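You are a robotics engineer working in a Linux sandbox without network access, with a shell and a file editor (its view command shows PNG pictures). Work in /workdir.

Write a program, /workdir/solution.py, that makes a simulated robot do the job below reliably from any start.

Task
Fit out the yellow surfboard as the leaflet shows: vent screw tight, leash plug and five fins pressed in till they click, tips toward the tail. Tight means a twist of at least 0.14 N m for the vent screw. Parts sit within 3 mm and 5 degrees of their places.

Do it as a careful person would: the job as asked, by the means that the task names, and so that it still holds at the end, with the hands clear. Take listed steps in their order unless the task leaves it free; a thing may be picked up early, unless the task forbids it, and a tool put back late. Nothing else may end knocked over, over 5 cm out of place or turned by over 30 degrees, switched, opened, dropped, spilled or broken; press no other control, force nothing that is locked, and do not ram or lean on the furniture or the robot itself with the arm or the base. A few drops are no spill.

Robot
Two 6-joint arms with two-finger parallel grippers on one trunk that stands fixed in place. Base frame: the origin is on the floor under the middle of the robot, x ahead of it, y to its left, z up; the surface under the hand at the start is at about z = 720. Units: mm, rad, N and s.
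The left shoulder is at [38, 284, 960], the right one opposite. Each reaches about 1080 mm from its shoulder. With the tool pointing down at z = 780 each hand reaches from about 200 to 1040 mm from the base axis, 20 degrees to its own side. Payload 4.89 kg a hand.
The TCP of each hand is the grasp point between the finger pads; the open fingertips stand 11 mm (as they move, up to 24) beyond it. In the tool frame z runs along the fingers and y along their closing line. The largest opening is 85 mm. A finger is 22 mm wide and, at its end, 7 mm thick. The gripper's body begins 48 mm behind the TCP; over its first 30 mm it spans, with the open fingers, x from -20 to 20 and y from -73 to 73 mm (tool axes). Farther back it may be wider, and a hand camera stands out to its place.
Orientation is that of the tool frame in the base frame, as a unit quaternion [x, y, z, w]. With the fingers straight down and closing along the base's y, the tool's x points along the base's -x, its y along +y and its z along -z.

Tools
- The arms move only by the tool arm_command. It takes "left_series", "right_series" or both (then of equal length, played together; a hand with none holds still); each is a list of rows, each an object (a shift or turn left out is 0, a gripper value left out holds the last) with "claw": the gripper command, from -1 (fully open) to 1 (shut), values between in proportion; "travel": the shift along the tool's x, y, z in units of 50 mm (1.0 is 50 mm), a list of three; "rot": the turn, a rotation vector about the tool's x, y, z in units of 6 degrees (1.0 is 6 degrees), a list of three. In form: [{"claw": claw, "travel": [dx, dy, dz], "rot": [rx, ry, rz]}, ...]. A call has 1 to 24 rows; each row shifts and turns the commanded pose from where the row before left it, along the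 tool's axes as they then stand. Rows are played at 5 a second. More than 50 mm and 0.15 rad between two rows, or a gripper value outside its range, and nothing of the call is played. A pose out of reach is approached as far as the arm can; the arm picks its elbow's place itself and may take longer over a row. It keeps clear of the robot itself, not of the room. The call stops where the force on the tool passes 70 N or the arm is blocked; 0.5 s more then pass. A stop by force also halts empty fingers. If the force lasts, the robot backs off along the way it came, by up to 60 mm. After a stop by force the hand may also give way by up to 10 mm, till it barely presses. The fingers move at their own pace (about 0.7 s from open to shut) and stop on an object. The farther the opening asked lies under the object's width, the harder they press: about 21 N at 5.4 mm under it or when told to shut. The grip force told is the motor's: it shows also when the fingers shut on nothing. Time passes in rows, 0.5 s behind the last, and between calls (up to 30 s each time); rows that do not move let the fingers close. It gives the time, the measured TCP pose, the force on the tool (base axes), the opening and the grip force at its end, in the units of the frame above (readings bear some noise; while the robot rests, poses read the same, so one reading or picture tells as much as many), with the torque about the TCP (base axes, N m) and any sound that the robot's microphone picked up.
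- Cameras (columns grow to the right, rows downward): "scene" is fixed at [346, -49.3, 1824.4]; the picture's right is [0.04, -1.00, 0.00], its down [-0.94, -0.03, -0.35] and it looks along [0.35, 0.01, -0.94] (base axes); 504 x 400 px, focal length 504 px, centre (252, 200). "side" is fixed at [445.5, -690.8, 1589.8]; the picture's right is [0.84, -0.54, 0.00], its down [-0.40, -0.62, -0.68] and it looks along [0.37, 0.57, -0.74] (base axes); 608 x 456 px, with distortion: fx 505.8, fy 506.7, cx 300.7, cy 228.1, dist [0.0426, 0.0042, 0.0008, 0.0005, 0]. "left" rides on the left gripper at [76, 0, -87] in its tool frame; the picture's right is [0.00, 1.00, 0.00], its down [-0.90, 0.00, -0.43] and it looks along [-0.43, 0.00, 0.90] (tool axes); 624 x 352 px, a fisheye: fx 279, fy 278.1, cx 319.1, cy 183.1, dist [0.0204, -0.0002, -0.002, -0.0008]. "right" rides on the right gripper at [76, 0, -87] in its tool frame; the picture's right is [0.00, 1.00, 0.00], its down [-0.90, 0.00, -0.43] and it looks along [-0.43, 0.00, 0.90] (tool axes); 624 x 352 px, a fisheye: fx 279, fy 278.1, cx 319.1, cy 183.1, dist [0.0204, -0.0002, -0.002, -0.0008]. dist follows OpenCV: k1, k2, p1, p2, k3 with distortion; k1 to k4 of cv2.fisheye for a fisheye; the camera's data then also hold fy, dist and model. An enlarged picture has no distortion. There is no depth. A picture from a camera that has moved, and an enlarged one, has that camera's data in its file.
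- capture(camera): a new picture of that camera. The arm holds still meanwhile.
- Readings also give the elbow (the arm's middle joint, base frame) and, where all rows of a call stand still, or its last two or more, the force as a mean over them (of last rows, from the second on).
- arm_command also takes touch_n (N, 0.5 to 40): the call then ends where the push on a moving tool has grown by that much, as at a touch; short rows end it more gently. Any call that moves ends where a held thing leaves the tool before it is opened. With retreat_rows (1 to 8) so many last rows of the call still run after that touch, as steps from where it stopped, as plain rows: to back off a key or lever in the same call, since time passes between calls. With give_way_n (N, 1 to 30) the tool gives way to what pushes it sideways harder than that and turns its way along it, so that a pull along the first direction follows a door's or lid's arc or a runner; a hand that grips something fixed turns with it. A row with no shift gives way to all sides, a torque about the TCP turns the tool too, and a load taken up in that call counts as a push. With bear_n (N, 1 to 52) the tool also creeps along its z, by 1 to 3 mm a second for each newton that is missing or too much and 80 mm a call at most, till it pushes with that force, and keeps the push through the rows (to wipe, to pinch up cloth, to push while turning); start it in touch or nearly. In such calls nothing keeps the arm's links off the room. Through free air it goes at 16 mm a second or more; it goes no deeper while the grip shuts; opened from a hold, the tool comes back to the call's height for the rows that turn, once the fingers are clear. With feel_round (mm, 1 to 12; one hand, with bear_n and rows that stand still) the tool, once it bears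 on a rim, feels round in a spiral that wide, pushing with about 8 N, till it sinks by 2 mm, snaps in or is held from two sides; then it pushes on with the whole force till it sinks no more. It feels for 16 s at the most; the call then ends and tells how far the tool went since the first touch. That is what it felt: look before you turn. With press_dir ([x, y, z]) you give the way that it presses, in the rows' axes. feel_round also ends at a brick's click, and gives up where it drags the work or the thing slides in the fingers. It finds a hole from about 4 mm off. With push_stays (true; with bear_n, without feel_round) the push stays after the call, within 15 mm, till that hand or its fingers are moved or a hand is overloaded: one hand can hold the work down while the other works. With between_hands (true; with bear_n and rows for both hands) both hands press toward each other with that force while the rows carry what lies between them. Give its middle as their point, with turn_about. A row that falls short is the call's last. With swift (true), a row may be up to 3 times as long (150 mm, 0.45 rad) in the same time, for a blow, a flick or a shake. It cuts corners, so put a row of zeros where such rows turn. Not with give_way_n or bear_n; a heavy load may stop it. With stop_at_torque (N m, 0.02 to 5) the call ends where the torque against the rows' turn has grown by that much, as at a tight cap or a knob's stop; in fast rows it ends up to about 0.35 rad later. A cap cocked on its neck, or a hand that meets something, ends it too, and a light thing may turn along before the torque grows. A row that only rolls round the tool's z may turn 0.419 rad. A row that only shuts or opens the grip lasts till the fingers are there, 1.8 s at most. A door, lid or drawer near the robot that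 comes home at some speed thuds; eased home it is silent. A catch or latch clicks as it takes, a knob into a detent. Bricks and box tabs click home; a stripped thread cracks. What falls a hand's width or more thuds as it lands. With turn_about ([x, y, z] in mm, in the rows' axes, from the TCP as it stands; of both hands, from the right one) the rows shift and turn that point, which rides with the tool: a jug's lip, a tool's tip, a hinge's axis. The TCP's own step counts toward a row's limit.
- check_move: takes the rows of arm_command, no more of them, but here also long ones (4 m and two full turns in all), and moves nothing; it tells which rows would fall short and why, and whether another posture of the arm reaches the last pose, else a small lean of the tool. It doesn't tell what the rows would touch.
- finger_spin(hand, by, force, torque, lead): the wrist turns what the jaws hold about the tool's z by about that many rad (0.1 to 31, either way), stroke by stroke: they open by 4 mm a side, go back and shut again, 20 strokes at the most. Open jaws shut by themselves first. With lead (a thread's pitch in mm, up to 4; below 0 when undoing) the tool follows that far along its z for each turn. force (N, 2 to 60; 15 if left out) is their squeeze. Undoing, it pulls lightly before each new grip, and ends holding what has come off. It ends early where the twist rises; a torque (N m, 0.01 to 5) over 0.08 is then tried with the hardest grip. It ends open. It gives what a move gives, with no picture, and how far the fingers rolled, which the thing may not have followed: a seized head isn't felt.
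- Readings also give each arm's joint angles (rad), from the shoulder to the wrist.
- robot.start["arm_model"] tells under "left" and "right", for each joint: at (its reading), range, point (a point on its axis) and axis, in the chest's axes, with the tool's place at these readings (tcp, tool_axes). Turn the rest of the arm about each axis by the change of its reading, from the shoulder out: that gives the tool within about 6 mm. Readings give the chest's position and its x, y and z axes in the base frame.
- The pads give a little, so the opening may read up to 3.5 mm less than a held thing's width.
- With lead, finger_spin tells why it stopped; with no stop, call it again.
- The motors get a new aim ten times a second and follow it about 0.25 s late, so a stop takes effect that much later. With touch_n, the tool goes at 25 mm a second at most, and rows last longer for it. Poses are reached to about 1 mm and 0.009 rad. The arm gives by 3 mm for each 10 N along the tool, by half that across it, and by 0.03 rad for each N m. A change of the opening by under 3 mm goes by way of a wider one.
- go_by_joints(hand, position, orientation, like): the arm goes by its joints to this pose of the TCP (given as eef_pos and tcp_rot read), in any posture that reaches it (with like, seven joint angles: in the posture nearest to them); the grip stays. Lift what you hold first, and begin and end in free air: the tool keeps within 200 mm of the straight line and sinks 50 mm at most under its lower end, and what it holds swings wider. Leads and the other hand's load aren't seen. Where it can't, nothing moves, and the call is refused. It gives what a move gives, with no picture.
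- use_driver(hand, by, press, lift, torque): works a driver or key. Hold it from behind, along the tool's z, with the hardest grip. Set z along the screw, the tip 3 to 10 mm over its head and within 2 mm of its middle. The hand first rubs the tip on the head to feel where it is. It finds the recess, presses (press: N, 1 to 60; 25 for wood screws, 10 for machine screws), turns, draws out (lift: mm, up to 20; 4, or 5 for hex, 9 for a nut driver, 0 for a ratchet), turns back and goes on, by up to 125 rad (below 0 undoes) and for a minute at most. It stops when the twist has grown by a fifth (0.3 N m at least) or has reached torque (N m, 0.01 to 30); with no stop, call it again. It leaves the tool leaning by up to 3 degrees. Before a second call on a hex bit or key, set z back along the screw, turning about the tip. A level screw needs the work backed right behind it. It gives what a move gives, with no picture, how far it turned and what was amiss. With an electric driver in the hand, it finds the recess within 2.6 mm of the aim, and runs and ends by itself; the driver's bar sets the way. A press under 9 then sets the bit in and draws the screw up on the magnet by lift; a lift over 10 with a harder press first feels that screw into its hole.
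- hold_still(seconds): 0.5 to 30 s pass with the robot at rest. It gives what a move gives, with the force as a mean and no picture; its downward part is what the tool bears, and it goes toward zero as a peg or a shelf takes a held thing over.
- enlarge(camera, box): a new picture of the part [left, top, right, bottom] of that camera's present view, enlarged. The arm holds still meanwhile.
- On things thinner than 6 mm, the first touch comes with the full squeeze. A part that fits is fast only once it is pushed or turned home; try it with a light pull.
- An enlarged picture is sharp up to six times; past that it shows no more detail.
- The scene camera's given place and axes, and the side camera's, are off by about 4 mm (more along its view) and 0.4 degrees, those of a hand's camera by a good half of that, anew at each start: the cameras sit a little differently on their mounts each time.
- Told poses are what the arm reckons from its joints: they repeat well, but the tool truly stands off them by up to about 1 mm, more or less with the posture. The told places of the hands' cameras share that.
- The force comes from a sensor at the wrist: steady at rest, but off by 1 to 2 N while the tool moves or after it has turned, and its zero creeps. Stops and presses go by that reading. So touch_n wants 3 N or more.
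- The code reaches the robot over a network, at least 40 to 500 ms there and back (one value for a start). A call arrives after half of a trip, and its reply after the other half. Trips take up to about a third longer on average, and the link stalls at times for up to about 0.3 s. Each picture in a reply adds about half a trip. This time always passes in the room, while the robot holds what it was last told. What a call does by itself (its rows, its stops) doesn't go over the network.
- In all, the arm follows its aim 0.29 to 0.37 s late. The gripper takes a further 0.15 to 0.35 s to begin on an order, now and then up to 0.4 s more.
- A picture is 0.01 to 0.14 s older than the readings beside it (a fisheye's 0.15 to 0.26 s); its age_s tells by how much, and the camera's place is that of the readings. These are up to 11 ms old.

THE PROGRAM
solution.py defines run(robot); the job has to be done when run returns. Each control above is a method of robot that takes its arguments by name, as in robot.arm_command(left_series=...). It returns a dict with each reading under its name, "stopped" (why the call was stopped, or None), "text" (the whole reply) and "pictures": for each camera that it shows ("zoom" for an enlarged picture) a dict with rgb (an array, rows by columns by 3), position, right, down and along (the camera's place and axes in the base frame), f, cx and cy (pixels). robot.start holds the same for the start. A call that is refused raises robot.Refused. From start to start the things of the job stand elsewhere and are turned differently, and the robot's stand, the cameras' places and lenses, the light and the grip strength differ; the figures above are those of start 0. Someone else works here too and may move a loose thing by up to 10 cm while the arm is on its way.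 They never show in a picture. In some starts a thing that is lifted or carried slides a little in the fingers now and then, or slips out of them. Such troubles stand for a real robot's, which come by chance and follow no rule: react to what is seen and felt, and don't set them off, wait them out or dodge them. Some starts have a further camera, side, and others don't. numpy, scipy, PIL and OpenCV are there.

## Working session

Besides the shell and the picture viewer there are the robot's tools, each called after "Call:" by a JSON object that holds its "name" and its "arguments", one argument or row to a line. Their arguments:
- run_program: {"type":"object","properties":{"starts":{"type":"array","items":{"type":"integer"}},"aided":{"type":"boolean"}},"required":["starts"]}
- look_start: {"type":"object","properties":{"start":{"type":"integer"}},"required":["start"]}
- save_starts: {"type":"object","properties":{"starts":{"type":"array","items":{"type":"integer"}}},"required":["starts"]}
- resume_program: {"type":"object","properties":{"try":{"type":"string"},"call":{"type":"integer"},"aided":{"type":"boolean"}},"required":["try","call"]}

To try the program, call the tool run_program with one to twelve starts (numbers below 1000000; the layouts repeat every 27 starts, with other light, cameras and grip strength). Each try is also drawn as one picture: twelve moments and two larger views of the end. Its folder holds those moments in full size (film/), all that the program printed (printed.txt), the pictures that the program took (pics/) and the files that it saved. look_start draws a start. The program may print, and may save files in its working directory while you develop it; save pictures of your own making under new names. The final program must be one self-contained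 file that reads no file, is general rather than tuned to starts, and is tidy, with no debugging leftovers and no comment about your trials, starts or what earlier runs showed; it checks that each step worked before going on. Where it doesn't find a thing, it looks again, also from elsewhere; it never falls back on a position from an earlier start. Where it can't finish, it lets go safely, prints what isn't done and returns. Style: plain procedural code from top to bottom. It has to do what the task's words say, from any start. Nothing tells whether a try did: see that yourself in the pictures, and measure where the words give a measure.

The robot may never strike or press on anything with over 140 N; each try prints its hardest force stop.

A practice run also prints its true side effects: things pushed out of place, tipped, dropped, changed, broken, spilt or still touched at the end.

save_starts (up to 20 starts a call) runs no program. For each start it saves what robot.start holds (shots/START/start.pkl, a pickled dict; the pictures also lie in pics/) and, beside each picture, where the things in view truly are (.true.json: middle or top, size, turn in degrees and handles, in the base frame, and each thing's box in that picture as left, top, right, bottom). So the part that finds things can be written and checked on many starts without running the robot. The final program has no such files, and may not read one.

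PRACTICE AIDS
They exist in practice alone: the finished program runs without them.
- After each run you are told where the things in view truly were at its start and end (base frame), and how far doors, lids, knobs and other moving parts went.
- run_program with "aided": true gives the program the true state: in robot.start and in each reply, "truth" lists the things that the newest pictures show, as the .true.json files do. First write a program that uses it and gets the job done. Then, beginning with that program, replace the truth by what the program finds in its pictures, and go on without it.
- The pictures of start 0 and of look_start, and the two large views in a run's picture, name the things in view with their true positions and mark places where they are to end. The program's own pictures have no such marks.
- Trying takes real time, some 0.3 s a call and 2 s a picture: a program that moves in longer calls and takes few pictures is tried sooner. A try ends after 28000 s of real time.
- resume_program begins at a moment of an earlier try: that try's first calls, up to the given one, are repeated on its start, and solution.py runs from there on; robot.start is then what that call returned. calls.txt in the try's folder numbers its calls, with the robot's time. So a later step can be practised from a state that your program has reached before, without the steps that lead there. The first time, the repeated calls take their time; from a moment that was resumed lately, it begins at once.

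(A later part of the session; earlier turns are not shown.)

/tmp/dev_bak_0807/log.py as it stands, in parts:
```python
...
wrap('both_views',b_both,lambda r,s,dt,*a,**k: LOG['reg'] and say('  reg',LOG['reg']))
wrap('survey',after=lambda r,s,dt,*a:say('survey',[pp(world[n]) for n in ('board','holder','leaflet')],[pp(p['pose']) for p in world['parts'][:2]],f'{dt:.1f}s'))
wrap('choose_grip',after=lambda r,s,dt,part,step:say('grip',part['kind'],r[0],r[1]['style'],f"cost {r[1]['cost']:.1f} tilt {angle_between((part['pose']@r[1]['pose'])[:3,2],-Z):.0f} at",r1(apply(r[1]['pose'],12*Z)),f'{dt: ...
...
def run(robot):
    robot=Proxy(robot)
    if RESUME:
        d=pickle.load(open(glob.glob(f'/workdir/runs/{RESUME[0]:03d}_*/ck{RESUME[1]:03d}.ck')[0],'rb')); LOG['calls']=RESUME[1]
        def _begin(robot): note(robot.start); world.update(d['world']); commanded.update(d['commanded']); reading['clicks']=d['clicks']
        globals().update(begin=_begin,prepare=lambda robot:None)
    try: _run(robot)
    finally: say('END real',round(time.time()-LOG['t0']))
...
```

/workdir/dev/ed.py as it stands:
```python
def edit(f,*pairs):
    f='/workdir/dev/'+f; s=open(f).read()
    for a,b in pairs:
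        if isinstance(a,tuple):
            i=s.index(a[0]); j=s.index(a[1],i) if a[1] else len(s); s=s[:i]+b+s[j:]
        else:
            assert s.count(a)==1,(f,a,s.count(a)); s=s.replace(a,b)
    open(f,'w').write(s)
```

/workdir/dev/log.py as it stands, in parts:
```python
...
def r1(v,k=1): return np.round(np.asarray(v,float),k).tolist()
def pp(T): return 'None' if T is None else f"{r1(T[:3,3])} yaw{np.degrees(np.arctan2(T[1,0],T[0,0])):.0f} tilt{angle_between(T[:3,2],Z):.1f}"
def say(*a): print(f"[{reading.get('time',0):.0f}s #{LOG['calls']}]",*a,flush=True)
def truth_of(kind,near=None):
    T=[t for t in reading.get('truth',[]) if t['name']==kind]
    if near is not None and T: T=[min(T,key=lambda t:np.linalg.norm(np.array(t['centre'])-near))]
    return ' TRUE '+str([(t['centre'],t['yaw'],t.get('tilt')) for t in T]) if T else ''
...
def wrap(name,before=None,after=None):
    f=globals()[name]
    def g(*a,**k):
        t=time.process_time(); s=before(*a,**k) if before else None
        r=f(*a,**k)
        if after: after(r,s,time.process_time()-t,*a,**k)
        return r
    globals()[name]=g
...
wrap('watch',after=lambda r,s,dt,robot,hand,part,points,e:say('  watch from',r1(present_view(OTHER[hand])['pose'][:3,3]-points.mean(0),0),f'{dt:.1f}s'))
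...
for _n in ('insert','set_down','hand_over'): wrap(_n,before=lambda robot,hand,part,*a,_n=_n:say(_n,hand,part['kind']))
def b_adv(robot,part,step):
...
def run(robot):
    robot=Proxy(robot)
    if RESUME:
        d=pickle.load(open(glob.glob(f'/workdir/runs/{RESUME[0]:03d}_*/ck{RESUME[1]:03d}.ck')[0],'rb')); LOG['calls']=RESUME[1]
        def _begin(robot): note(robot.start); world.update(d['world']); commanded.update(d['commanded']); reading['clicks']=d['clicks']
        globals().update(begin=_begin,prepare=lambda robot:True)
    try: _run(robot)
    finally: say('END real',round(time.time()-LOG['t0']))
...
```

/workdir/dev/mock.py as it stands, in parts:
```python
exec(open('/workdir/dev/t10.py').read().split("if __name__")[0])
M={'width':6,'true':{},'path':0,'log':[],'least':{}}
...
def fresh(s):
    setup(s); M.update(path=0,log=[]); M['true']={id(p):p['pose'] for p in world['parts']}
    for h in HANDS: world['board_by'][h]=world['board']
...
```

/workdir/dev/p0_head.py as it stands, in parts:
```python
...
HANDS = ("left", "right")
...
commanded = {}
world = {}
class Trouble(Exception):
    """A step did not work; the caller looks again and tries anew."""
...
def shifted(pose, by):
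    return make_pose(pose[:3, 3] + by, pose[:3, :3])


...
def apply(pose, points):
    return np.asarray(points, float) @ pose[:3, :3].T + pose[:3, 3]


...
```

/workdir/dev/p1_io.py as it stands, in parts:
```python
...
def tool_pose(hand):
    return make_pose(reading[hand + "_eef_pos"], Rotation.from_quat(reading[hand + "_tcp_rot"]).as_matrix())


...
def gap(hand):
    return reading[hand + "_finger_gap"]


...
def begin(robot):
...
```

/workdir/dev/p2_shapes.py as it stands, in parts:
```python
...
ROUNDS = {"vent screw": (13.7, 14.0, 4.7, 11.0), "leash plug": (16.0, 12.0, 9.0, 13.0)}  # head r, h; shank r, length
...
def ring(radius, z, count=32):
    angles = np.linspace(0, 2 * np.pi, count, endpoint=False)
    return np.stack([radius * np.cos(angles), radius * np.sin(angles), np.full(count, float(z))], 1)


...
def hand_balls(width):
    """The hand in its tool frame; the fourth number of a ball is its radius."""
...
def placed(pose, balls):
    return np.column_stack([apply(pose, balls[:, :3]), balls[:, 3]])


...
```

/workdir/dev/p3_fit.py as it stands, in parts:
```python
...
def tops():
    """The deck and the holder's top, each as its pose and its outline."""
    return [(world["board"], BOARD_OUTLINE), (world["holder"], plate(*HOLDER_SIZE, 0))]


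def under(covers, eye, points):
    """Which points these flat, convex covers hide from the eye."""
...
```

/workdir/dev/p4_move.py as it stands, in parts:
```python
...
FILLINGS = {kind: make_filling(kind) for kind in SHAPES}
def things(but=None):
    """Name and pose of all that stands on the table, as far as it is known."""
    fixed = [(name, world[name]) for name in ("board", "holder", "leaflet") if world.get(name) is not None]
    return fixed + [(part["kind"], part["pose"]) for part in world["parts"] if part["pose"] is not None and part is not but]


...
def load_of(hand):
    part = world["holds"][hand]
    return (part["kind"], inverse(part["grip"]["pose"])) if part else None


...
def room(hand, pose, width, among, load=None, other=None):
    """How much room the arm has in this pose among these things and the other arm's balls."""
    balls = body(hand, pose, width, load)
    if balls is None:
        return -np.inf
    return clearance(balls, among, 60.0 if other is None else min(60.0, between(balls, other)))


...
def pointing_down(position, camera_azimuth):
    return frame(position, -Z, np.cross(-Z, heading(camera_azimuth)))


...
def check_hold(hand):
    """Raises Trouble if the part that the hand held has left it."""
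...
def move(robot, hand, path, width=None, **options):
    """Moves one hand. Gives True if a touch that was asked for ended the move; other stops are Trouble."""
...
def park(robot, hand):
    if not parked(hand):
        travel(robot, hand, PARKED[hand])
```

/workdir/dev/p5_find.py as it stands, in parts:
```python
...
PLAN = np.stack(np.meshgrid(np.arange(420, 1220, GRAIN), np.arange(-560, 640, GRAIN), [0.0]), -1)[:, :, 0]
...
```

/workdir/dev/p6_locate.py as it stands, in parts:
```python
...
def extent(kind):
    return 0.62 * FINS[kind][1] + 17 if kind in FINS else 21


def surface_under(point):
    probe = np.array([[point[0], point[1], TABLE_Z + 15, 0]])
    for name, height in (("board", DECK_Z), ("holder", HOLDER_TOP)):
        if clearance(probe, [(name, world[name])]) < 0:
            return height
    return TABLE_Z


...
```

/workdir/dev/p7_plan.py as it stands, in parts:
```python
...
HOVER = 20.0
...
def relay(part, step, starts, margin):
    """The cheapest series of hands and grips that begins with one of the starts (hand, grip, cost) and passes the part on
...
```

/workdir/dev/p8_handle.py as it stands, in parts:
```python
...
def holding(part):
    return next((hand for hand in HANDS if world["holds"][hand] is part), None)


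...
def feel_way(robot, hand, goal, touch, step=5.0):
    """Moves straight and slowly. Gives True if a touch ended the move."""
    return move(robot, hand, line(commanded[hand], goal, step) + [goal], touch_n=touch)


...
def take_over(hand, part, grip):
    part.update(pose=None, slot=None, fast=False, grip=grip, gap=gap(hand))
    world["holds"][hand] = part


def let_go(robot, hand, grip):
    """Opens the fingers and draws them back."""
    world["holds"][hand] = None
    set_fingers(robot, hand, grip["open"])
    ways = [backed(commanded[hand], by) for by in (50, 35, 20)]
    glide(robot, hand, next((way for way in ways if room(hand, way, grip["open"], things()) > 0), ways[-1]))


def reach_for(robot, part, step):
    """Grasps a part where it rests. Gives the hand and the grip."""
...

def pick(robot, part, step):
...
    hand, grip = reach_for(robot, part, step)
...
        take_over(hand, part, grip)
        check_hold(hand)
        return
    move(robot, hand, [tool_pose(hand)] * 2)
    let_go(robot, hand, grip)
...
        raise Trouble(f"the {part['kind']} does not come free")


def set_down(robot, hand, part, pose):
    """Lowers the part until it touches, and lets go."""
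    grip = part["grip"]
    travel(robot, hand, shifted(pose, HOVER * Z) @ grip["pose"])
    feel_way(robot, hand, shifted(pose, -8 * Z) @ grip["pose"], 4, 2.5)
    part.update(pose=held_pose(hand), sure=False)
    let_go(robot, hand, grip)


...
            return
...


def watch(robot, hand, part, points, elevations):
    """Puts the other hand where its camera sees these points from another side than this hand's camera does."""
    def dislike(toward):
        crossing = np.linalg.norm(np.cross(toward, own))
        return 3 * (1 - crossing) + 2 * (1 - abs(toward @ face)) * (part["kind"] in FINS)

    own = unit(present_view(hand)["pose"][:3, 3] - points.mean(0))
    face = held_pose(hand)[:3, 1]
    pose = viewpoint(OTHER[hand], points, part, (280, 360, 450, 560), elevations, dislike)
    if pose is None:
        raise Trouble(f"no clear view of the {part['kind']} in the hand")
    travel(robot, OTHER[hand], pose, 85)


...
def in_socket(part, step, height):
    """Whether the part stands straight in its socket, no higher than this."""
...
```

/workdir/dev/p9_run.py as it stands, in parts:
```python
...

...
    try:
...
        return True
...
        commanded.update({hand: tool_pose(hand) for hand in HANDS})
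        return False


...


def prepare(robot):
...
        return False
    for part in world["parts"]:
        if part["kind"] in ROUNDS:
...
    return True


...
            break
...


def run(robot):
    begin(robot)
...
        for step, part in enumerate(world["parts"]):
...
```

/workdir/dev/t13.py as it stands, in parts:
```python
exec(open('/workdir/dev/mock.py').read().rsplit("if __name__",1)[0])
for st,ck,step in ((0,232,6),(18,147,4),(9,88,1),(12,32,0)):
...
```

```bash
cd /workdir/dev && python3 - <<'EOF'
from ed import edit
edit('p8_handle.py',
(('def pick(robot','def set_down('),'''def pick(robot, part, step):
    """Takes a part and lifts it. One that sits home in its socket and stands a light pull is left there as fast."""
    hand, grip = reach_for(robot, part, step)
    if not feel_way(robot, hand, shifted(commanded[hand], 25 * Z), 9):
        take_over(hand, part, grip)
        check_hold(hand)
        return
    move(robot, hand, [tool_pose(hand)] * 2)
    let_go(robot, hand, grip)
    part["fast"] = in_socket(part, step, 2)
    if not part["fast"]:
        raise Trouble(f"the {part['kind']} does not come free")


'''),
('''def watch(robot''','''def put_aside(robot, hand):
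    """Lays the part that the hand holds on the nearest free spot of the deck or the table."""
    part, load = world["holds"][hand], load_of(hand)
    spots = sorted(PLAN[8:-8:8, 30:110:8].reshape(-1, 3), key=lambda spot: np.linalg.norm(spot - world["board"][:3, 3] + 120 * Y * -1))
    for spot, azimuth in product(spots, range(0, 360, 45)):
        surface, tool = surface_under(spot), pointing_down(spot, azimuth)
        balls = np.vstack([placed(tool, hand_balls(round(gap(hand)))), placed(tool @ load[1], FILLINGS[load[0]])])
        tool = shifted(tool, (surface - (balls[:, 2] - balls[:, 3]).min()) * Z)
        if (all(surface_under(spot + way) == surface for way in ring(2 * extent(part["kind"]), 0, 8))
                and room(hand, shifted(tool, HOVER * Z), 60, things(), load) > HOVER - 2):
            set_down(robot, hand, part, tool @ load[1])
            return
    raise Trouble(f"there is no free spot for the {part['kind']}")


def watch(robot'''))
edit('p8_handle.py',('''    spots = sorted(PLAN[8:-8:8, 30:110:8].reshape(-1, 3), key=lambda spot: np.linalg.norm(spot - world["board"][:3, 3] + 120 * Y * -1))
''','''    spots = sorted(PLAN[30:-30:8, 20:110:8].reshape(-1, 3), key=lambda spot: np.linalg.norm(spot - tool_pose(hand)[:3, 3]))
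'''))
edit('p9_run.py',(('def prepare(robot)',None),'''def attempt(robot, action, *arguments):
    """Gives whether the action went through; if not, says why."""
    try:
        action(robot, *arguments)
        return True
    except (Trouble, robot.Refused) as trouble:
        print(f"Setback: {trouble}.")
        commanded.update({hand: tool_pose(hand) for hand in HANDS})
        return False


def persist(robot, action, *arguments):
    return any(attempt(robot, action, *arguments) for _ in range(3))


def prepare(robot):
    """Finds the things and calibrates the cameras. Gives whether the work can begin."""
    if not persist(robot, survey) or not all(persist(robot, calibrate, hand) for hand in HANDS):
        return False
    for part in world["parts"]:
        if part["kind"] in ROUNDS:
            attempt(robot, locate, part)
    return True


def fit(robot, part, step):
    """Works on one part until it is fitted or setbacks keep coming. Gives whether it is fitted."""
    in_a_row = 0
    for _ in range(30):
        in_a_row = 0 if attempt(robot, advance, part, step) else in_a_row + 1
        if part["fitted"] or in_a_row > 6:
            break
        if in_a_row == 4 and holding(part):
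            attempt(robot, put_aside, holding(part))
    return part["fitted"]


def run(robot):
    begin(robot)
    if prepare(robot):
        for step, part in enumerate(world["parts"]):
            if not fit(robot, part, step):
                break
    for hand in HANDS:
        if world["holds"][hand]:
            persist(robot, put_aside, hand)
    for hand in HANDS:
        persist(robot, park, hand)
    left_over = [part["kind"] for part in world["parts"] if not part["fitted"]]
    print("Not done: " + ", ".join(left_over) + "." if left_over else "The board is fitted out.")
'''))
edit('log.py',("prepare=lambda robot:None","prepare=lambda robot:True"),
("for _n in ('insert','set_down','hand_over')","wrap('relay',after=lambda r,s,dt,*a:say('  relay',r and [(h[0],g['style'],r1(apply(g['pose'],12*Z)[::2],0)) for h,g in r],f'{dt:.1f}s'))\nwrap('candidates',after=lambda r,s,dt,view,part:say('  candidates',view['camera'],part['kind'],[r1(p,0) for p in r[:4]],truth_of(part['kind'])))\nfor _n in ('insert','set_down','hand_over')"),
("""[pp(p['pose']) for p in world['parts'][:2]],""",""))
EOF
./mk log && OMP_NUM_THREADS=1 python3 - <<'EOF'
exec(open('/workdir/dev/mock.py').read().rsplit("if __name__",1)[0])
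for s,step in ((0,0),(5,1),(6,5),(12,2)):
    fresh(s); part=world['parts'][step]; part['sure']=True
    for h in HANDS: park(None,h)
    try:
        pick(None,part,step); t=time.time(); put_aside(None,holding(part)); print(s,pr(part['pose']),M['log'],round(time.time()-t,1))
    except Trouble as e: print(s,e)
EOF
```

```text
1969 solution.py
0 [ 921.3 -128.7  730.9] x[-0.48 -0.84 -0.25] z[-0.18 -0.18  0.97] ['R:lean 15  c1.1'] 0.3
5 [ 640. -210.  733.] x[-0.71 -0.71  0.  ] z[0. 0. 1.] ['R:axial c0.1'] 0.2
6 [ 960.  -354.   744.3] x[0.   0.97 0.26] z[ 0.   -0.26  0.97] ['R: c1.7'] 0.6
12 [ 536.7 -210.   743.7] x[-0.87  0.   -0.5 ] z[-0.5   0.    0.87] ['L: c1.3'] 0.4
```

Call:
{"name": "run_program", "arguments": {
  "starts": [0,15,18,20,12,61,63,73,75,55,56,67],
  "aided": true
}}

```text
start 0: the program ran to its end; ended at 746 s after 231 calls; force stops 0; side effects: none; picture: runs/021_start0/film.png
truly, at the start (base frame, mm): large fin middle [840.0, -178.0, 786.0], turned -92.0 degrees; large fin middle [790.0, -177.0, 786.0], turned -92.0 degrees; medium fin middle [740.0, -175.0, 777.0], turned -92.0 degrees; medium fin middle [690.0, -174.0, 777.0], turned -92.0 degrees; small fin middle [640.0, -171.0, 765.0], turned -92.0 degrees; leash plug middle [637.0, -351.0, 732.0], turned -138.0 degrees; vent screw middle [946.0, -121.0, 732.0], turned 180.0 degrees; fin holder middle [740.0, -196.0, 731.0], turned -92.0 degrees
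truly, at the end (base frame, mm): large fin middle [635.0, 215.0, 826.0], turned -90.0 degrees; large fin middle [925.0, 215.0, 826.0], turned -90.0 degrees; medium fin middle [682.0, 91.0, 818.0], turned -90.0 degrees; medium fin middle [878.0, 91.0, 818.0], turned -90.0 degrees; small fin middle [780.0, 62.0, 805.0], turned -90.0 degrees; leash plug middle [780.0, -18.0, 780.0], turned -90.0 degrees; vent screw middle [780.0, 220.0, 783.0], turned -59.0 degrees
                                                                                                                                                                                                                                                                                                                                                                                                                                                                                                                                                                                                                                                                                                                                                                                                                                                                                                                                                                                                                                                                                                                                                                                                                                                                                                                                                                                                                                                                                                                                                                                                                                                                                                                                                                                                                                                                                                                                                                                                          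                                                                                                                                                                                                                                                                                                                                                                                                                                                                                                                                                  
RESULT [1, 1, 1, 1, 1, 1, 1] real 1068

start 15: the program ran to its end; ended at 755 s after 260 calls; force stops 0; side effects: none; picture: runs/021_start15/film.png
truly, at the start (base frame, mm): large fin middle [858.0, -63.0, 786.0], turned -94.0 degrees; large fin middle [808.0, -59.0, 786.0], turned -94.0 degrees; medium fin middle [758.0, -54.0, 777.0], turned -94.0 degrees; medium fin middle [709.0, -50.0, 777.0], turned -94.0 degrees; small fin middle [659.0, -46.0, 765.0], turned -94.0 degrees; leash plug middle [744.0, -244.0, 732.0], turned 61.0 degrees; vent screw middle [938.0, -170.0, 732.0], turned 158.0 degrees; fin holder middle [757.0, -75.0, 731.0], turned -94.0 degrees
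truly, at the end (base frame, mm): large fin middle [585.0, 315.0, 826.0], turned -90.0 degrees; large fin middle [875.0, 315.0, 826.0], turned -90.0 degrees; medium fin middle [632.0, 191.0, 818.0], turned -90.0 degrees; medium fin middle [828.0, 191.0, 818.0], turned -89.0 degrees; small fin middle [730.0, 162.0, 805.0], turned -90.0 degrees; leash plug middle [730.0, 82.0, 780.0], turned 90.0 degrees; vent screw middle [730.0, 320.0, 783.0], turned 129.0 degrees; wind scoop middle [651.0, -849.0, 775.0], turned 90.0 degrees
                                                                                                                                                                                                                                                                                                                                                                                                                                                                                                                                                                                                                                                                                                                                                                                                                                                                                                                                                                                                                                                                                                                                                                                                                                                                                                                                                                                                                                                                                                                                                                                                                                                                                                                                                                                                                                                                                                                                          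                                                                                                                                                                                                                                                                                                                                                                                                                                                                                                                                                                                                                  
RESULT [1, 1, 1, 1, 1, 1, 1] real 1073

start 18: the program ran to its end; ended at 605 s after 216 calls; force stops 0; side effects: none; picture: runs/021_start18/film.png
truly, at the start (base frame, mm): large fin middle [963.0, -157.0, 786.0], turned -110.0 degrees; large fin middle [916.0, -139.0, 786.0], turned -110.0 degrees; medium fin middle [870.0, -121.0, 777.0], turned -110.0 degrees; medium fin middle [823.0, -104.0, 777.0], turned -110.0 degrees; small fin middle [776.0, -85.0, 765.0], turned -110.0 degrees; leash plug middle [590.0, 32.0, 732.0], turned -9.0 degrees; vent screw middle [609.0, -133.0, 732.0], turned 142.0 degrees; fin holder middle [862.0, -140.0, 731.0], turned -110.0 degrees
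truly, at the end (base frame, mm): large fin middle [635.0, 265.0, 826.0], turned -90.0 degrees; large fin middle [925.0, 265.0, 826.0], turned -90.0 degrees; medium fin middle [682.0, 141.0, 818.0], turned -91.0 degrees; medium fin middle [878.0, 141.0, 818.0], turned -91.0 degrees; small fin middle [780.0, 112.0, 805.0], turned -90.0 degrees; leash plug middle [780.0, 32.0, 780.0], turned 89.0 degrees; vent screw middle [780.0, 270.0, 783.0], turned 62.0 degrees
                                                                                                                                                                                                                                                                                                                                                                                                                                                                                                                                                                                                                                                                                                                                                                                                                                                                                                                                                                                                                                                                                                                                                                                                                                                                                                                                                                                                                                                                                                                                                                                                                                                                                                                                                                                                                                                                                                                                                                                                          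                                                                                                                                                                                                                                                                                                                                                                                                                                                                                                                                                   
RESULT [1, 1, 1, 1, 1, 1, 1] real 943

start 20: the program ran to its end; ended at 358 s after 84 calls; force stops 0; side effects: none; picture: runs/021_start20/film.png
truly, at the start (base frame, mm): large fin middle [920.0, -180.0, 786.0], turned -90.0 degrees; large fin middle [870.0, -180.0, 786.0], turned -90.0 degrees; medium fin middle [820.0, -179.0, 777.0], turned -90.0 degrees; medium fin middle [770.0, -179.0, 777.0], turned -90.0 degrees; small fin middle [720.0, -178.0, 765.0], turned -90.0 degrees; leash plug middle [833.0, -82.0, 736.0], turned -14.0 degrees; vent screw middle [655.0, -49.0, 732.0], turned 129.0 degrees; fin holder middle [820.0, -200.0, 731.0], turned -90.0 degrees
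truly, at the end (base frame, mm): large fin middle [920.0, -180.0, 786.0], turned -90.0 degrees; large fin middle [870.0, -180.0, 786.0], turned -90.0 degrees; medium fin middle [820.0, -179.0, 777.0], turned -90.0 degrees; medium fin middle [770.0, -179.0, 777.0], turned -90.0 degrees; small fin middle [720.0, -178.0, 765.0], turned -90.0 degrees; leash plug middle [833.0, -82.0, 736.0], turned -14.0 degrees; vent screw middle [830.0, 220.0, 783.0], turned -64.0 degrees
                                                                                                                                                                                                                                                                                                                                                                                                                                                                                                                                                                                                                                                                                                                                                                                                                                                                                                                                                                                                                                                                                                                                                                                                                                                                                                                                                                                                                                                                                                                                                                                                                                                                                                                                                                                                                                                                                                                                                                                                  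                                                                                                                                                                                                                                                                                                                                                                                                                                                                                                                                                           
RESULT [1, 0, 0, 0, 0, 0, 0] real 490

start 12: the program ran to its end; ended at 609 s after 204 calls; force stops 0; side effects: none; picture: runs/021_start12/film.png
truly, at the start (base frame, mm): large fin middle [834.0, -242.0, 786.0], turned -75.0 degrees; large fin middle [786.0, -255.0, 786.0], turned -75.0 degrees; medium fin middle [738.0, -267.0, 777.0], turned -75.0 degrees; medium fin middle [690.0, -280.0, 777.0], turned -75.0 degrees; small fin middle [641.0, -292.0, 765.0], turned -75.0 degrees; leash plug middle [915.0, -254.0, 732.0], turned 87.0 degrees; vent screw middle [768.0, -121.0, 732.0], turned 70.0 degrees; fin holder middle [743.0, -287.0, 731.0], turned -75.0 degrees
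truly, at the end (base frame, mm): large fin middle [635.0, 165.0, 826.0], turned -90.0 degrees; large fin middle [925.0, 165.0, 826.0], turned -90.0 degrees; medium fin middle [682.0, 41.0, 818.0], turned -90.0 degrees; medium fin middle [878.0, 41.0, 818.0], turned -90.0 degrees; small fin middle [780.0, 12.0, 805.0], turned -90.0 degrees; leash plug middle [780.0, -68.0, 780.0], turned 90.0 degrees; vent screw middle [780.0, 170.0, 783.0], turned -16.0 degrees
                                                                                                                                                                                                                                                                                                                                                                                                                                                                                                                                                                                                                                                                                                                                                                                                                                                                                                                                                                                                                                                                                                                                                                                                                                                                                                                                                                                                                                                                                                                                                                                                                                                                                                                                                                                                                                                                                                                                                                                                           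                                                                                                                                                                                                                                                                                                                                                                                                                                                                                                                                                  
RESULT [1, 1, 1, 1, 1, 1, 1] real 906

start 61: the program ran to its end; ended at 1222 s after 412 calls; force stops 0; side effects: none; picture: runs/021_start61/film.png
truly, at the start (base frame, mm): large fin middle [928.0, -127.0, 786.0], turned -90.0 degrees; large fin middle [878.0, -126.0, 786.0], turned -90.0 degrees; medium fin middle [828.0, -125.0, 777.0], turned -90.0 degrees; medium fin middle [778.0, -125.0, 777.0], turned -90.0 degrees; small fin middle [728.0, -123.0, 765.0], turned -90.0 degrees; leash plug middle [803.0, -295.0, 732.0], turned -16.0 degrees; vent screw middle [674.0, -168.0, 732.0], turned -153.0 degrees; fin holder middle [828.0, -146.0, 731.0], turned -90.0 degrees
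truly, at the end (base frame, mm): large fin middle [685.0, 265.0, 826.0], turned -90.0 degrees; large fin middle [975.0, 265.0, 826.0], turned -90.0 degrees; medium fin middle [732.0, 141.0, 818.0], turned -90.0 degrees; medium fin middle [928.0, 141.0, 818.0], turned -90.0 degrees; small fin middle [830.0, 112.0, 805.0], turned -90.0 degrees; leash plug middle [830.0, 32.0, 781.0], turned -90.0 degrees; vent screw middle [830.0, 270.0, 783.0], turned -172.0 degrees
                                                                                                                                                                                                                                                                                                                                                                                                                                                                                                                                                                                                                                                                                                                                                                                                                                                                                                                                                                                                                                                                                                                                                                                                                                                                                                                                                                                                                                                                                                                                                                                                                                                                                                                                                                                                                                                                                                                                                                                                       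                                                                                                                                                                                                                                                                                                                                                                                                                                                                                                                                                     
RESULT [1, 1, 1, 1, 1, 1, 1] real 1606

start 63: the program ran to its end; ended at 875 s after 266 calls; force stops 0; side effects: none; picture: runs/021_start63/film.png
truly, at the start (base frame, mm): large fin middle [895.0, -135.0, 786.0], turned -69.0 degrees; large fin middle [848.0, -153.0, 786.0], turned -69.0 degrees; medium fin middle [801.0, -171.0, 777.0], turned -69.0 degrees; medium fin middle [755.0, -189.0, 777.0], turned -69.0 degrees; small fin middle [708.0, -206.0, 765.0], turned -69.0 degrees; leash plug middle [1023.0, -187.0, 732.0], turned 176.0 degrees; vent screw middle [617.0, -199.0, 732.0], turned -180.0 degrees; fin holder middle [809.0, -190.0, 731.0], turned -69.0 degrees
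truly, at the end (base frame, mm): large fin middle [685.0, 215.0, 826.0], turned -90.0 degrees; large fin middle [975.0, 215.0, 826.0], turned -90.0 degrees; medium fin middle [732.0, 91.0, 818.0], turned -90.0 degrees; medium fin middle [928.0, 91.0, 818.0], turned -90.0 degrees; small fin middle [830.0, 62.0, 805.0], turned -91.0 degrees; leash plug middle [830.0, -18.0, 781.0], turned -91.0 degrees; vent screw middle [830.0, 220.0, 783.0], turned -26.0 degrees
                                                                                                                                                                                                                                                                                                                                                                                                                                                                                                                                                                                                                                                                                                                                                                                                                                                                                                                                                                                                                                                                                                                                                                                                                                                                                                                                                                                                                                                                                                                                                                                                                                                                                                                                                                                                                                                                                                                                                                                                          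                                                                                                                                                                                                                                                                                                                                                                                                                                                                                                                                                  
RESULT [1, 1, 1, 1, 1, 1, 1] real 1196

start 73: the program ran to its end; ended at 475 s after 121 calls; force stops 0; side effects: none; picture: runs/021_start73/film.png
truly, at the start (base frame, mm): large fin middle [870.0, -180.0, 786.0], turned -90.0 degrees; large fin middle [820.0, -180.0, 786.0], turned -90.0 degrees; medium fin middle [770.0, -179.0, 777.0], turned -90.0 degrees; medium fin middle [720.0, -179.0, 777.0], turned -90.0 degrees; small fin middle [670.0, -178.0, 765.0], turned -90.0 degrees; leash plug middle [775.0, -72.0, 732.0], turned 8.0 degrees; vent screw middle [601.0, -219.0, 732.0], turned 126.0 degrees; fin holder middle [770.0, -200.0, 731.0], turned -90.0 degrees
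truly, at the end (base frame, mm): large fin middle [870.0, -180.0, 786.0], turned -90.0 degrees; large fin middle [820.0, -180.0, 786.0], turned -90.0 degrees; medium fin middle [770.0, -179.0, 777.0], turned -90.0 degrees; medium fin middle [720.0, -180.0, 777.0], turned -90.0 degrees; small fin middle [727.0, -84.0, 734.0], turned -77.0 degrees; leash plug middle [780.0, -18.0, 781.0], turned -89.0 degrees; vent screw middle [780.0, 220.0, 783.0], turned -120.0 degrees
                                                                                                                                                                                                                                                                                                                                                                                                                                                                                                                                                                                                                                                                                                                                                                                                                                                                                                                                                                                                                                                                                                                                                                                                                                                                                                                                                                                                                                                                                                                                                                                                                                                                                                                                                                                                                                                                                                                                                                                                  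                                                                                                                                                                                                                                                                                                                                                                                                                                                                                                                                                           
RESULT [1, 1, 0, 0, 0, 0, 0] real 677

start 75: the program ran to its end; ended at 683 s after 231 calls; force stops 0; side effects: none; picture: runs/021_start75/film.png
truly, at the start (base frame, mm): large fin middle [968.0, -243.0, 786.0], turned -89.0 degrees; large fin middle [918.0, -244.0, 786.0], turned -89.0 degrees; medium fin middle [868.0, -245.0, 777.0], turned -89.0 degrees; medium fin middle [818.0, -246.0, 777.0], turned -89.0 degrees; small fin middle [768.0, -246.0, 765.0], turned -89.0 degrees; leash plug middle [633.0, -84.0, 732.0], turned -117.0 degrees; vent screw middle [704.0, -311.0, 732.0], turned -123.0 degrees
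truly, at the end (base frame, mm): large fin middle [635.0, 165.0, 826.0], turned -90.0 degrees; large fin middle [925.0, 165.0, 826.0], turned -90.0 degrees; medium fin middle [682.0, 41.0, 818.0], turned -90.0 degrees; medium fin middle [878.0, 41.0, 818.0], turned -90.0 degrees; small fin middle [780.0, 12.0, 805.0], turned -90.0 degrees; leash plug middle [780.0, -68.0, 781.0], turned 90.0 degrees; vent screw middle [780.0, 170.0, 783.0], turned 74.0 degrees
                                                                                                                                                                                                                                                                                                                                                                                                                                                                                                                                                                                                                                                                                                                                                                                                                                                                                                                                                                                                                                                                                                                                                                                                                                                                                                                                                                                                                                                                                                                                                                                                                                                                                                                                                                                                                                                                                                                                                                                                            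                                                                                                                                                                                                                                                                                                                                                                                                                                                                                                                                                
RESULT [1, 1, 1, 1, 1, 1, 1] real 1006

start 55: the program ran to its end; ended at 653 s after 234 calls; force stops 0; side effects: none; picture: runs/021_start55/film.png
truly, at the start (base frame, mm): large fin middle [825.0, -103.0, 786.0], turned -95.0 degrees; large fin middle [775.0, -99.0, 786.0], turned -95.0 degrees; medium fin middle [725.0, -94.0, 777.0], turned -95.0 degrees; medium fin middle [675.0, -90.0, 777.0], turned -95.0 degrees; small fin middle [625.0, -84.0, 765.0], turned -95.0 degrees; leash plug middle [617.0, 48.0, 732.0], turned -71.0 degrees; vent screw middle [934.0, -127.0, 732.0], turned -52.0 degrees; fin holder middle [723.0, -114.0, 731.0], turned -95.0 degrees
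truly, at the end (base frame, mm): large fin middle [635.0, 315.0, 826.0], turned -90.0 degrees; large fin middle [925.0, 315.0, 826.0], turned -90.0 degrees; medium fin middle [682.0, 191.0, 818.0], turned -90.0 degrees; medium fin middle [878.0, 191.0, 818.0], turned -90.0 degrees; small fin middle [780.0, 162.0, 805.0], turned -90.0 degrees; leash plug middle [780.0, 82.0, 780.0], turned -90.0 degrees; vent screw middle [780.0, 320.0, 783.0], turned 177.0 degrees
                                                                                                                                                                                                                                                                                                                                                                                                                                                                                                                                                                                                                                                                                                                                                                                                                                                                                                                                                                                                                                                                                                                                                                                                                                                                                                                                                                                                                                                                                                                                                                                                                                                                                                                                                                                                                                                                                                                                                                                                        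                                                                                                                                                                                                                                                                                                                                                                                                                                                                                                                                                     
RESULT [1, 1, 1, 1, 1, 1, 1] real 936

start 56: the program ran to its end; ended at 585 s after 218 calls; force stops 0; side effects: none; picture: runs/021_start56/film.png
truly, at the start (base frame, mm): large fin middle [815.0, -164.0, 786.0], turned -97.0 degrees; large fin middle [766.0, -157.0, 786.0], turned -97.0 degrees; medium fin middle [716.0, -150.0, 777.0], turned -97.0 degrees; medium fin middle [667.0, -143.0, 777.0], turned -97.0 degrees; small fin middle [617.0, -136.0, 765.0], turned -97.0 degrees; leash plug middle [617.0, 55.0, 732.0], turned -109.0 degrees; vent screw middle [888.0, -135.0, 732.0], turned -132.0 degrees; fin holder middle [714.0, -171.0, 731.0], turned -97.0 degrees
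truly, at the end (base frame, mm): large fin middle [635.0, 265.0, 826.0], turned -90.0 degrees; large fin middle [925.0, 265.0, 826.0], turned -90.0 degrees; medium fin middle [682.0, 141.0, 818.0], turned -90.0 degrees; medium fin middle [878.0, 141.0, 818.0], turned -90.0 degrees; small fin middle [780.0, 112.0, 805.0], turned -90.0 degrees; leash plug middle [780.0, 32.0, 780.0], turned -91.0 degrees; vent screw middle [780.0, 270.0, 783.0], turned 68.0 degrees
                                                                                                                                                                                                                                                                                                                                                                                                                                                                                                                                                                                                                                                                                                                                                                                                                                                                                                                                                                                                                                                                                                                                                                                                                                                                                                                                                                                                                                                                                                                                                                                                                                                                                                                                                                                                                                                                                                                                                                                                         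                                                                                                                                                                                                                                                                                                                                                                                                                                                                                                                                                    
RESULT [1, 1, 1, 1, 1, 1, 1] real 893

start 67: the program ran to its end; ended at 638 s after 216 calls; force stops 0; side effects: none; picture: runs/021_start67/film.png
truly, at the start (base frame, mm): large fin middle [893.0, -210.0, 786.0], turned -87.0 degrees; large fin middle [843.0, -212.0, 786.0], turned -87.0 degrees; medium fin middle [793.0, -214.0, 777.0], turned -87.0 degrees; medium fin middle [743.0, -216.0, 777.0], turned -87.0 degrees; small fin middle [693.0, -217.0, 765.0], turned -87.0 degrees; leash plug middle [946.0, -76.0, 732.0], turned 111.0 degrees; vent screw middle [613.0, -55.0, 732.0], turned -164.0 degrees; fin holder middle [794.0, -234.0, 731.0], turned -87.0 degrees
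truly, at the end (base frame, mm): large fin middle [635.0, 215.0, 826.0], turned -90.0 degrees; large fin middle [925.0, 215.0, 826.0], turned -90.0 degrees; medium fin middle [682.0, 91.0, 818.0], turned -90.0 degrees; medium fin middle [878.0, 91.0, 818.0], turned -89.0 degrees; small fin middle [780.0, 62.0, 805.0], turned -90.0 degrees; leash plug middle [780.0, -18.0, 781.0], turned 91.0 degrees; vent screw middle [780.0, 220.0, 783.0], turned -21.0 degrees
                                                                                                                                                                                                                                                                                                                                                                                                                                                                                                                                                                                                                                                                                                                                                                                                                                                                                                                                                                                                                                                                                                                                                                                                                                                                                                                                                                                                                                                                                                                                                                                                                                                                                                                                                                                                                                                                                                                                                                                                           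                                                                                                                                                                                                                                                                                                                                                                                                                                                                                                                                                  
RESULT [1, 1, 1, 1, 1, 1, 1] real 895
```

```bash
cd /workdir/runs && for d in 021_start*; do echo "$d: $(grep -h 'Setback' $d/printed.txt | sed 's/Setback: //' | uniq -c | tr -s ' ' | tr '\n' ';' | cut -c1-600)"; done; echo; awk '/step 2/{f=1} f' 021_start73/printed.txt | grep -v "^ *$" | cut -c1-230 | head -32
```

```text
021_start0:  1 the fingers missed the leash plug.;
021_start12:  1 no clear way for the left hand.;
021_start15:  1 the vent screw is not where it was seen.; 1 the vent screw left the fingers.;
021_start18: 
021_start20:  7 no hand can get at the leash plug.;
021_start55:  1 the vent screw is not where it was seen.;
021_start56: 
021_start61:  1 the large fin left the fingers.; 4 the large fin is nowhere to be seen.;
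021_start63:  1 the leash plug is not where it was seen.;
021_start67: 
021_start73:  1 the small fin left the fingers.; 6 no hand can get at the small fin.;
021_start75: 

[335s #80] -- step 2 small fin real 457s
[347s #85]   fit v013_examine_holder share 0.68 [770.4, -200.3, 740.9] yaw-90 tilt0.1 vs guess [-9.6, -5.3, -1.1] [-0.1, -0.1, -1.0] 0.3s  TRUE [([770.0, -179.0, 777.0], -90.0, 0)]
[347s #85] grip small fin left faces cost 1.3 tilt 30 at [2.6, 0.0, 28.9] 1.7s
[362s #89]   confirm v014_confirm share 0.96 [0.8, -0.1, 0.2]  TRUE [([670.0, -178.0, 765.0], -90.0, 0)]
[366s #91]    move left 6   F[-0.0, -0.0, 0.0] gap 19.6 0.2N clicks 1 
[370s #93]    move left 9   F[0.0, -0.0, -1.0] gap 5.3 21.9N clicks 1 
[370s #93]   holds left  F[0.0, -0.0, -1.0] gap 5.3 21.9N clicks 1
[370s #93] -- step 2 small fin real 498s
[370s #93] insert left small fin
[373s #94]    move left  STOP  F[0.0, -0.0, -1.0] gap 0.0 19.9N clicks 1 ['stopped in row 11 (left hand): the held thing left the tool; the commanded pose is now the measured one']
Setback: the small fin left the fingers.
[373s #94] -- step 2 small fin real 503s
[378s #96]   candidates scene small fin [[725.0, -80.0, 732.0]]  TRUE [([727.0, -84.0, 734.0], -77.0, 97)]
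[389s #100]   fit v015_measure share 0.97 [704.3, -84.4, 736.3] yaw-78 tilt96.5 vs guess [-0.9, 3.0, 7.5] [4.8, 4.5, -1.8] 0.1s  TRUE [([727.0, -84.0, 734.0], -77.0, 97)]
[389s #100]   relay None 4.5s
Setback: no hand can get at the small fin.
[389s #100] -- step 2 small fin real 533s
[404s #104]   fit v016_measure share 0.95 [704.3, -84.4, 735.9] yaw-77 tilt97.3 vs guess [-0.1, 0.0, -0.3] [-0.5, 0.7, -0.1] 0.1s  TRUE [([727.0, -84.0, 734.0], -77.0, 97)]
[404s #104]   relay None 4.6s
Setback: no hand can get at the small fin.
[404s #104] -- step 2 small fin real 561s
[418s #108]   fit v017_measure share 0.96 [704.0, -84.5, 735.9] yaw-77 tilt97.5 vs guess [-0.2, -0.1, -0.1] [-0.1, 0.2, 0.1] 0.1s  TRUE [([727.0, -84.0, 734.0], -77.0, 97)]
[418s #108]   relay None 4.4s
Setback: no hand can get at the small fin.
[418s #108] -- step 2 small fin real 585s
[432s #112]   fit v018_measure share 0.93 [704.3, -84.4, 735.9] yaw-77 tilt97.0 vs guess [0.2, 0.1, 0.0] [-0.1, -0.5, -0.0] 0.1s  TRUE [([727.0, -84.0, 734.0], -77.0, 97)]
[432s #112]   relay None 4.2s
Setback: no hand can get at the small fin.
[432s #112] -- step 2 small fin real 609s
[444s #116]   fit v019_measure share 0.95 [704.2, -84.3, 736.3] yaw-77 tilt97.3 vs guess [-0.1, 0.1, 0.4] [0.3, 0.4, 0.0] 0.1s  TRUE [([727.0, -84.0, 734.0], -77.0, 97)]
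[444s #116]   relay None 4.4s
Setback: no hand can get at the small fin.
```

```bash
cd /workdir/runs && grep -v "^ *$" 021_start61/printed.txt | grep -E "step|Setback|grip|relay|heard|hand_over|fit v.*measure|NONE|None" | cut -c1-190 | awk 'NR>8' | head -90
```

```text
[314s #62] -- step 1 leash plug real 422s
[314s #62] grip leash plug right axial cost 0.1 tilt 0 at [0.0, 0.0, 14.4] 0.5s
[331s #68] -- step 1 leash plug real 440s
[363s #82]    move right 18 STOP off [0.1, -0.2, -1.2] F[-0.0, 0.0, 1.0] gap 31.6 39.4N clicks 1 ['heard: snap']
[368s #87] -- step 1 leash plug real 496s
[368s #87] -- step 2 small fin real 496s
[382s #92] grip small fin left faces cost 1.3 tilt 30 at [2.6, 0.0, 28.9] 1.9s
[401s #99] -- step 2 small fin real 535s
[424s #109]    move left 4 STOP off [0.2, 0.5, -0.1] F[0.0, 0.0, -2.0] gap 5.9 38.1N clicks 2 ['heard: snap']
[429s #114] -- step 2 small fin real 593s
[429s #114] -- step 3 medium fin real 593s
[429s #114] grip medium fin left faces cost 0.9 tilt 15 at [5.3, 0.0, 35.7] 1.4s
[452s #122] -- step 3 medium fin real 620s
[480s #135]    move left FEEL STOP off [-0.6, -0.1, 0.2] F[1.0, -1.0, 1.0] gap 5.6 38.9N clicks 3 ['the left tool went since the first touch: [-0.6, -0.4, -13.8]', 'heard: snap', 'stopped in
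[485s #140] -- step 3 medium fin real 687s
[485s #140] -- step 4 medium fin real 687s
[485s #140] grip medium fin left faces cost 1.1 tilt 15 at [-5.7, 0.0, 35.7] 0.5s
[507s #148] -- step 4 medium fin real 714s
[528s #157]    move left 4 STOP off [0.5, 0.2, -0.2] F[-0.0, -1.0, 0.0] gap 6.5 39.4N clicks 4 ['heard: snap']
[532s #162] -- step 4 medium fin real 765s
[532s #162] -- step 5 large fin real 765s
[532s #162] grip large fin left faces cost 1.1 tilt 45 at [2.8, 0.0, 45.7] 3.2s
[561s #170] -- step 5 large fin real 804s
[586s #180]    move left 4 STOP off [0.6, -0.4, 2.2] F[0.0, -3.0, -1.0] gap 5.6 37.7N clicks 5 ['heard: snap']
[591s #185] -- step 5 large fin real 863s
[591s #185] -- step 6 large fin real 863s
[591s #185] grip large fin right faces cost 0.9 tilt 15 at [2.8, 0.0, 45.7] 0.1s
[607s #191] -- step 6 large fin real 881s
Setback: the large fin left the fingers.
[613s #192] -- step 6 large fin real 889s
[639s #203]   fit v031_measure share 0.37 [765.8, 171.7, 784.5] yaw-78 tilt7.9 vs guess [-9.7, 37.2, -16.8] [82.4, 13.9, 13.5] 0.8s  TRUE [([758.0, 142.0, 840.0], -90.0, 0)]
[651s #207]   fit v032_measure share 0.17 [931.1, 355.6, 863.8] yaw104 tilt103.3 vs guess [-1.9, 0.5, -1.9] [90.3, -129.1, -62.3] 0.9s  TRUE [([975.0, 265.0, 826.0], -90.0, 0)]
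[669s #214]   fit v033_measure share 0.41 [767.3, 150.2, 810.4] yaw-73 tilt14.6 vs guess [-2.7, -7.8, -3.1] [-5.4, 3.0, -4.0] 0.9s  TRUE [([758.0, 142.0, 840.0], -90.0, 0)]
[699s #224]   fit v034_measure share 0.41 [753.0, 160.0, 812.4] yaw-77 tilt23.9 vs guess [-7.4, 8.7, 1.3] [18.4, 11.1, 8.9] 1.0s  TRUE [([758.0, 142.0, 840.0], -90.0, 0)]
[727s #232]   fit v035_measure share 0.29 [733.1, 152.5, 876.0] yaw109 tilt131.1 vs guess [-31.7, -12.4, 22.3] [14.1, -134.5, -92.7] 0.7s  TRUE [([758.0, 142.0, 840.0], -90.0, 0)]
Setback: the large fin is nowhere to be seen.
[727s #232] -- step 6 large fin real 1031s
[749s #241]   fit v036_measure share 0.48 [761.7, 136.2, 793.8] yaw-111 tilt64.2 vs guess [11.0, -31.6, -52.2] [-6.0, -153.1, 88.8] 0.8s  TRUE [([758.0, 142.0, 840.0], -90.0, 0)]
[757s #245]   fit v037_measure share 0.39 [1015.9, 297.9, 776.7] yaw86 tilt109.5 vs guess [-1.2, -1.4, 11.7] [-1.5, -33.8, -16.1] 0.9s  TRUE [([975.0, 265.0, 826.0], -90.0, 0)]
[777s #252]   fit v038_measure share 0.32 [727.7, 149.4, 828.3] yaw-129 tilt48.5 vs guess [-43.7, 0.6, -18.8] [-31.0, 17.7, 92.3] 1.1s  TRUE [([758.0, 142.0, 840.0], -90.0, 0)]
[808s #262]   fit v039_measure share 0.25 [750.3, 125.0, 815.0] yaw-109 tilt13.9 vs guess [1.4, 38.8, -45.7] [56.7, 109.2, 125.3] 0.8s  TRUE [([758.0, 142.0, 840.0], -90.0, 0)]
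[837s #270]   fit v040_measure share 0.28 [738.8, 173.3, 836.9] yaw-174 tilt57.4 vs guess [-3.2, -2.3, -0.7] [-43.8, 102.9, -76.2] 0.7s  TRUE [([758.0, 142.0, 840.0], -90.0, 0)]
Setback: the large fin is nowhere to be seen.
[837s #270] -- step 6 large fin real 1155s
[858s #279]   fit v041_measure share 0.40 [753.4, 149.9, 858.1] yaw-78 tilt152.7 vs guess [14.9, -26.7, 3.4] [37.1, 22.5, 11.8] 0.7s  TRUE [([758.0, 142.0, 840.0], -90.0, 0)]
[868s #283]   fit v042_measure share 0.55 [1007.2, 305.1, 750.8] yaw115 tilt119.5 vs guess [-1.2, 4.3, 7.6] [34.7, 136.8, -10.5] 0.7s  TRUE [([975.0, 265.0, 826.0], -90.0, 0)]
[886s #290]   fit v043_measure share 0.33 [723.3, 115.3, 866.4] yaw133 tilt103.5 vs guess [-55.0, -26.4, 16.1] [13.0, -88.3, -128.5] 1.0s  TRUE [([758.0, 142.0, 840.0], -90.0, 0)]
[916s #300]   fit v044_measure share 0.33 [729.8, 87.4, 847.7] yaw117 tilt142.3 vs guess [-15.2, 11.8, 10.9] [-55.9, -74.8, 146.0] 0.8s  TRUE [([758.0, 142.0, 840.0], -90.0, 0)]
[945s #308]   fit v045_measure share 0.34 [747.0, 162.9, 825.4] yaw-70 tilt28.7 vs guess [5.0, -9.7, -12.3] [-21.9, -3.4, -11.0] 0.7s  TRUE [([758.0, 142.0, 840.0], -90.0, 0)]
Setback: the large fin is nowhere to be seen.
[945s #308] -- step 6 large fin real 1280s
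[965s #317]   fit v046_measure share 0.28 [756.6, 149.2, 835.7] yaw-77 tilt63.6 vs guess [2.1, -22.3, 13.3] [-24.8, -72.1, -159.8] 0.9s  TRUE [([758.0, 142.0, 840.0], -90.0, 0)]
[975s #321]   fit v047_measure share 0.00 None vs guess   0.0s 
[994s #328]   fit v048_measure share 0.29 [749.9, 96.3, 861.9] yaw-14 tilt97.0 vs guess [17.7, -4.0, 4.1] [-23.6, -55.9, 49.2] 0.7s  TRUE [([758.0, 142.0, 840.0], -90.0, 0)]
[1024s #338]   fit v049_measure share 0.29 [732.6, 84.5, 856.1] yaw145 tilt88.7 vs guess [-33.5, -46.1, -20.6] [36.2, -84.4, 137.9] 0.7s  TRUE [([758.0, 142.0, 840.0], -90.0, 0)]
[1053s #346]   fit v050_measure share 0.21 [727.2, 115.4, 867.0] yaw164 tilt112.8 vs guess [-35.0, -22.7, 4.7] [58.5, -77.5, 141.8] 0.9s  TRUE [([758.0, 142.0, 840.0], -90.0, 0)]
Setback: the large fin is nowhere to be seen.
[1053s #346] -- step 6 large fin real 1401s
[1077s #356]   fit v051_measure share 0.37 [753.7, 150.0, 856.8] yaw-78 tilt152.9 vs guess [15.3, -26.6, 2.1] [37.1, 22.8, 11.7] 0.6s  TRUE [([758.0, 142.0, 840.0], -90.0, 0)]
[1086s #360]   fit v052_measure share 0.54 [1005.8, 304.9, 755.1] yaw114 tilt120.6 vs guess [-2.6, 4.1, 11.9] [34.4, 136.1, -12.2] 0.6s  TRUE [([975.0, 265.0, 826.0], -90.0, 0)]
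[1104s #367]   fit v053_measure share 0.32 [740.2, 101.3, 859.0] yaw156 tilt100.8 vs guess [-37.7, -39.5, 12.4] [13.9, -62.0, -116.3] 0.7s  TRUE [([758.0, 142.0, 840.0], -90.0, 0)]
[1132s #377]   fit v054_measure share 0.22 [750.8, 80.6, 862.9] yaw174 tilt89.5 vs guess [1.9, -5.5, 2.2] [4.2, 0.6, 7.0] 0.8s  TRUE [([758.0, 142.0, 840.0], -90.0, 0)]
[1159s #385]   fit v055_measure share 0.81 [758.1, 148.2, 798.1] yaw-89 tilt1.5 vs guess [14.3, -16.0, -21.1] [-48.1, -18.5, -23.3] 0.3s  TRUE [([758.0, 142.0, 840.0], -90.0, 0)]
[1159s #385] grip large fin left faces cost 1.4 tilt 2 at [-10.4, 0.0, 58.9] 0.5s
[1177s #392] -- step 6 large fin real 1543s
[1203s #404]    move left 18 STOP off [0.8, 1.4, -0.1] F[-0.0, 2.0, 1.0] gap 5.6 38.2N clicks 6 ['heard: snap']
[1208s #409] -- step 6 large fin real 1596s
```

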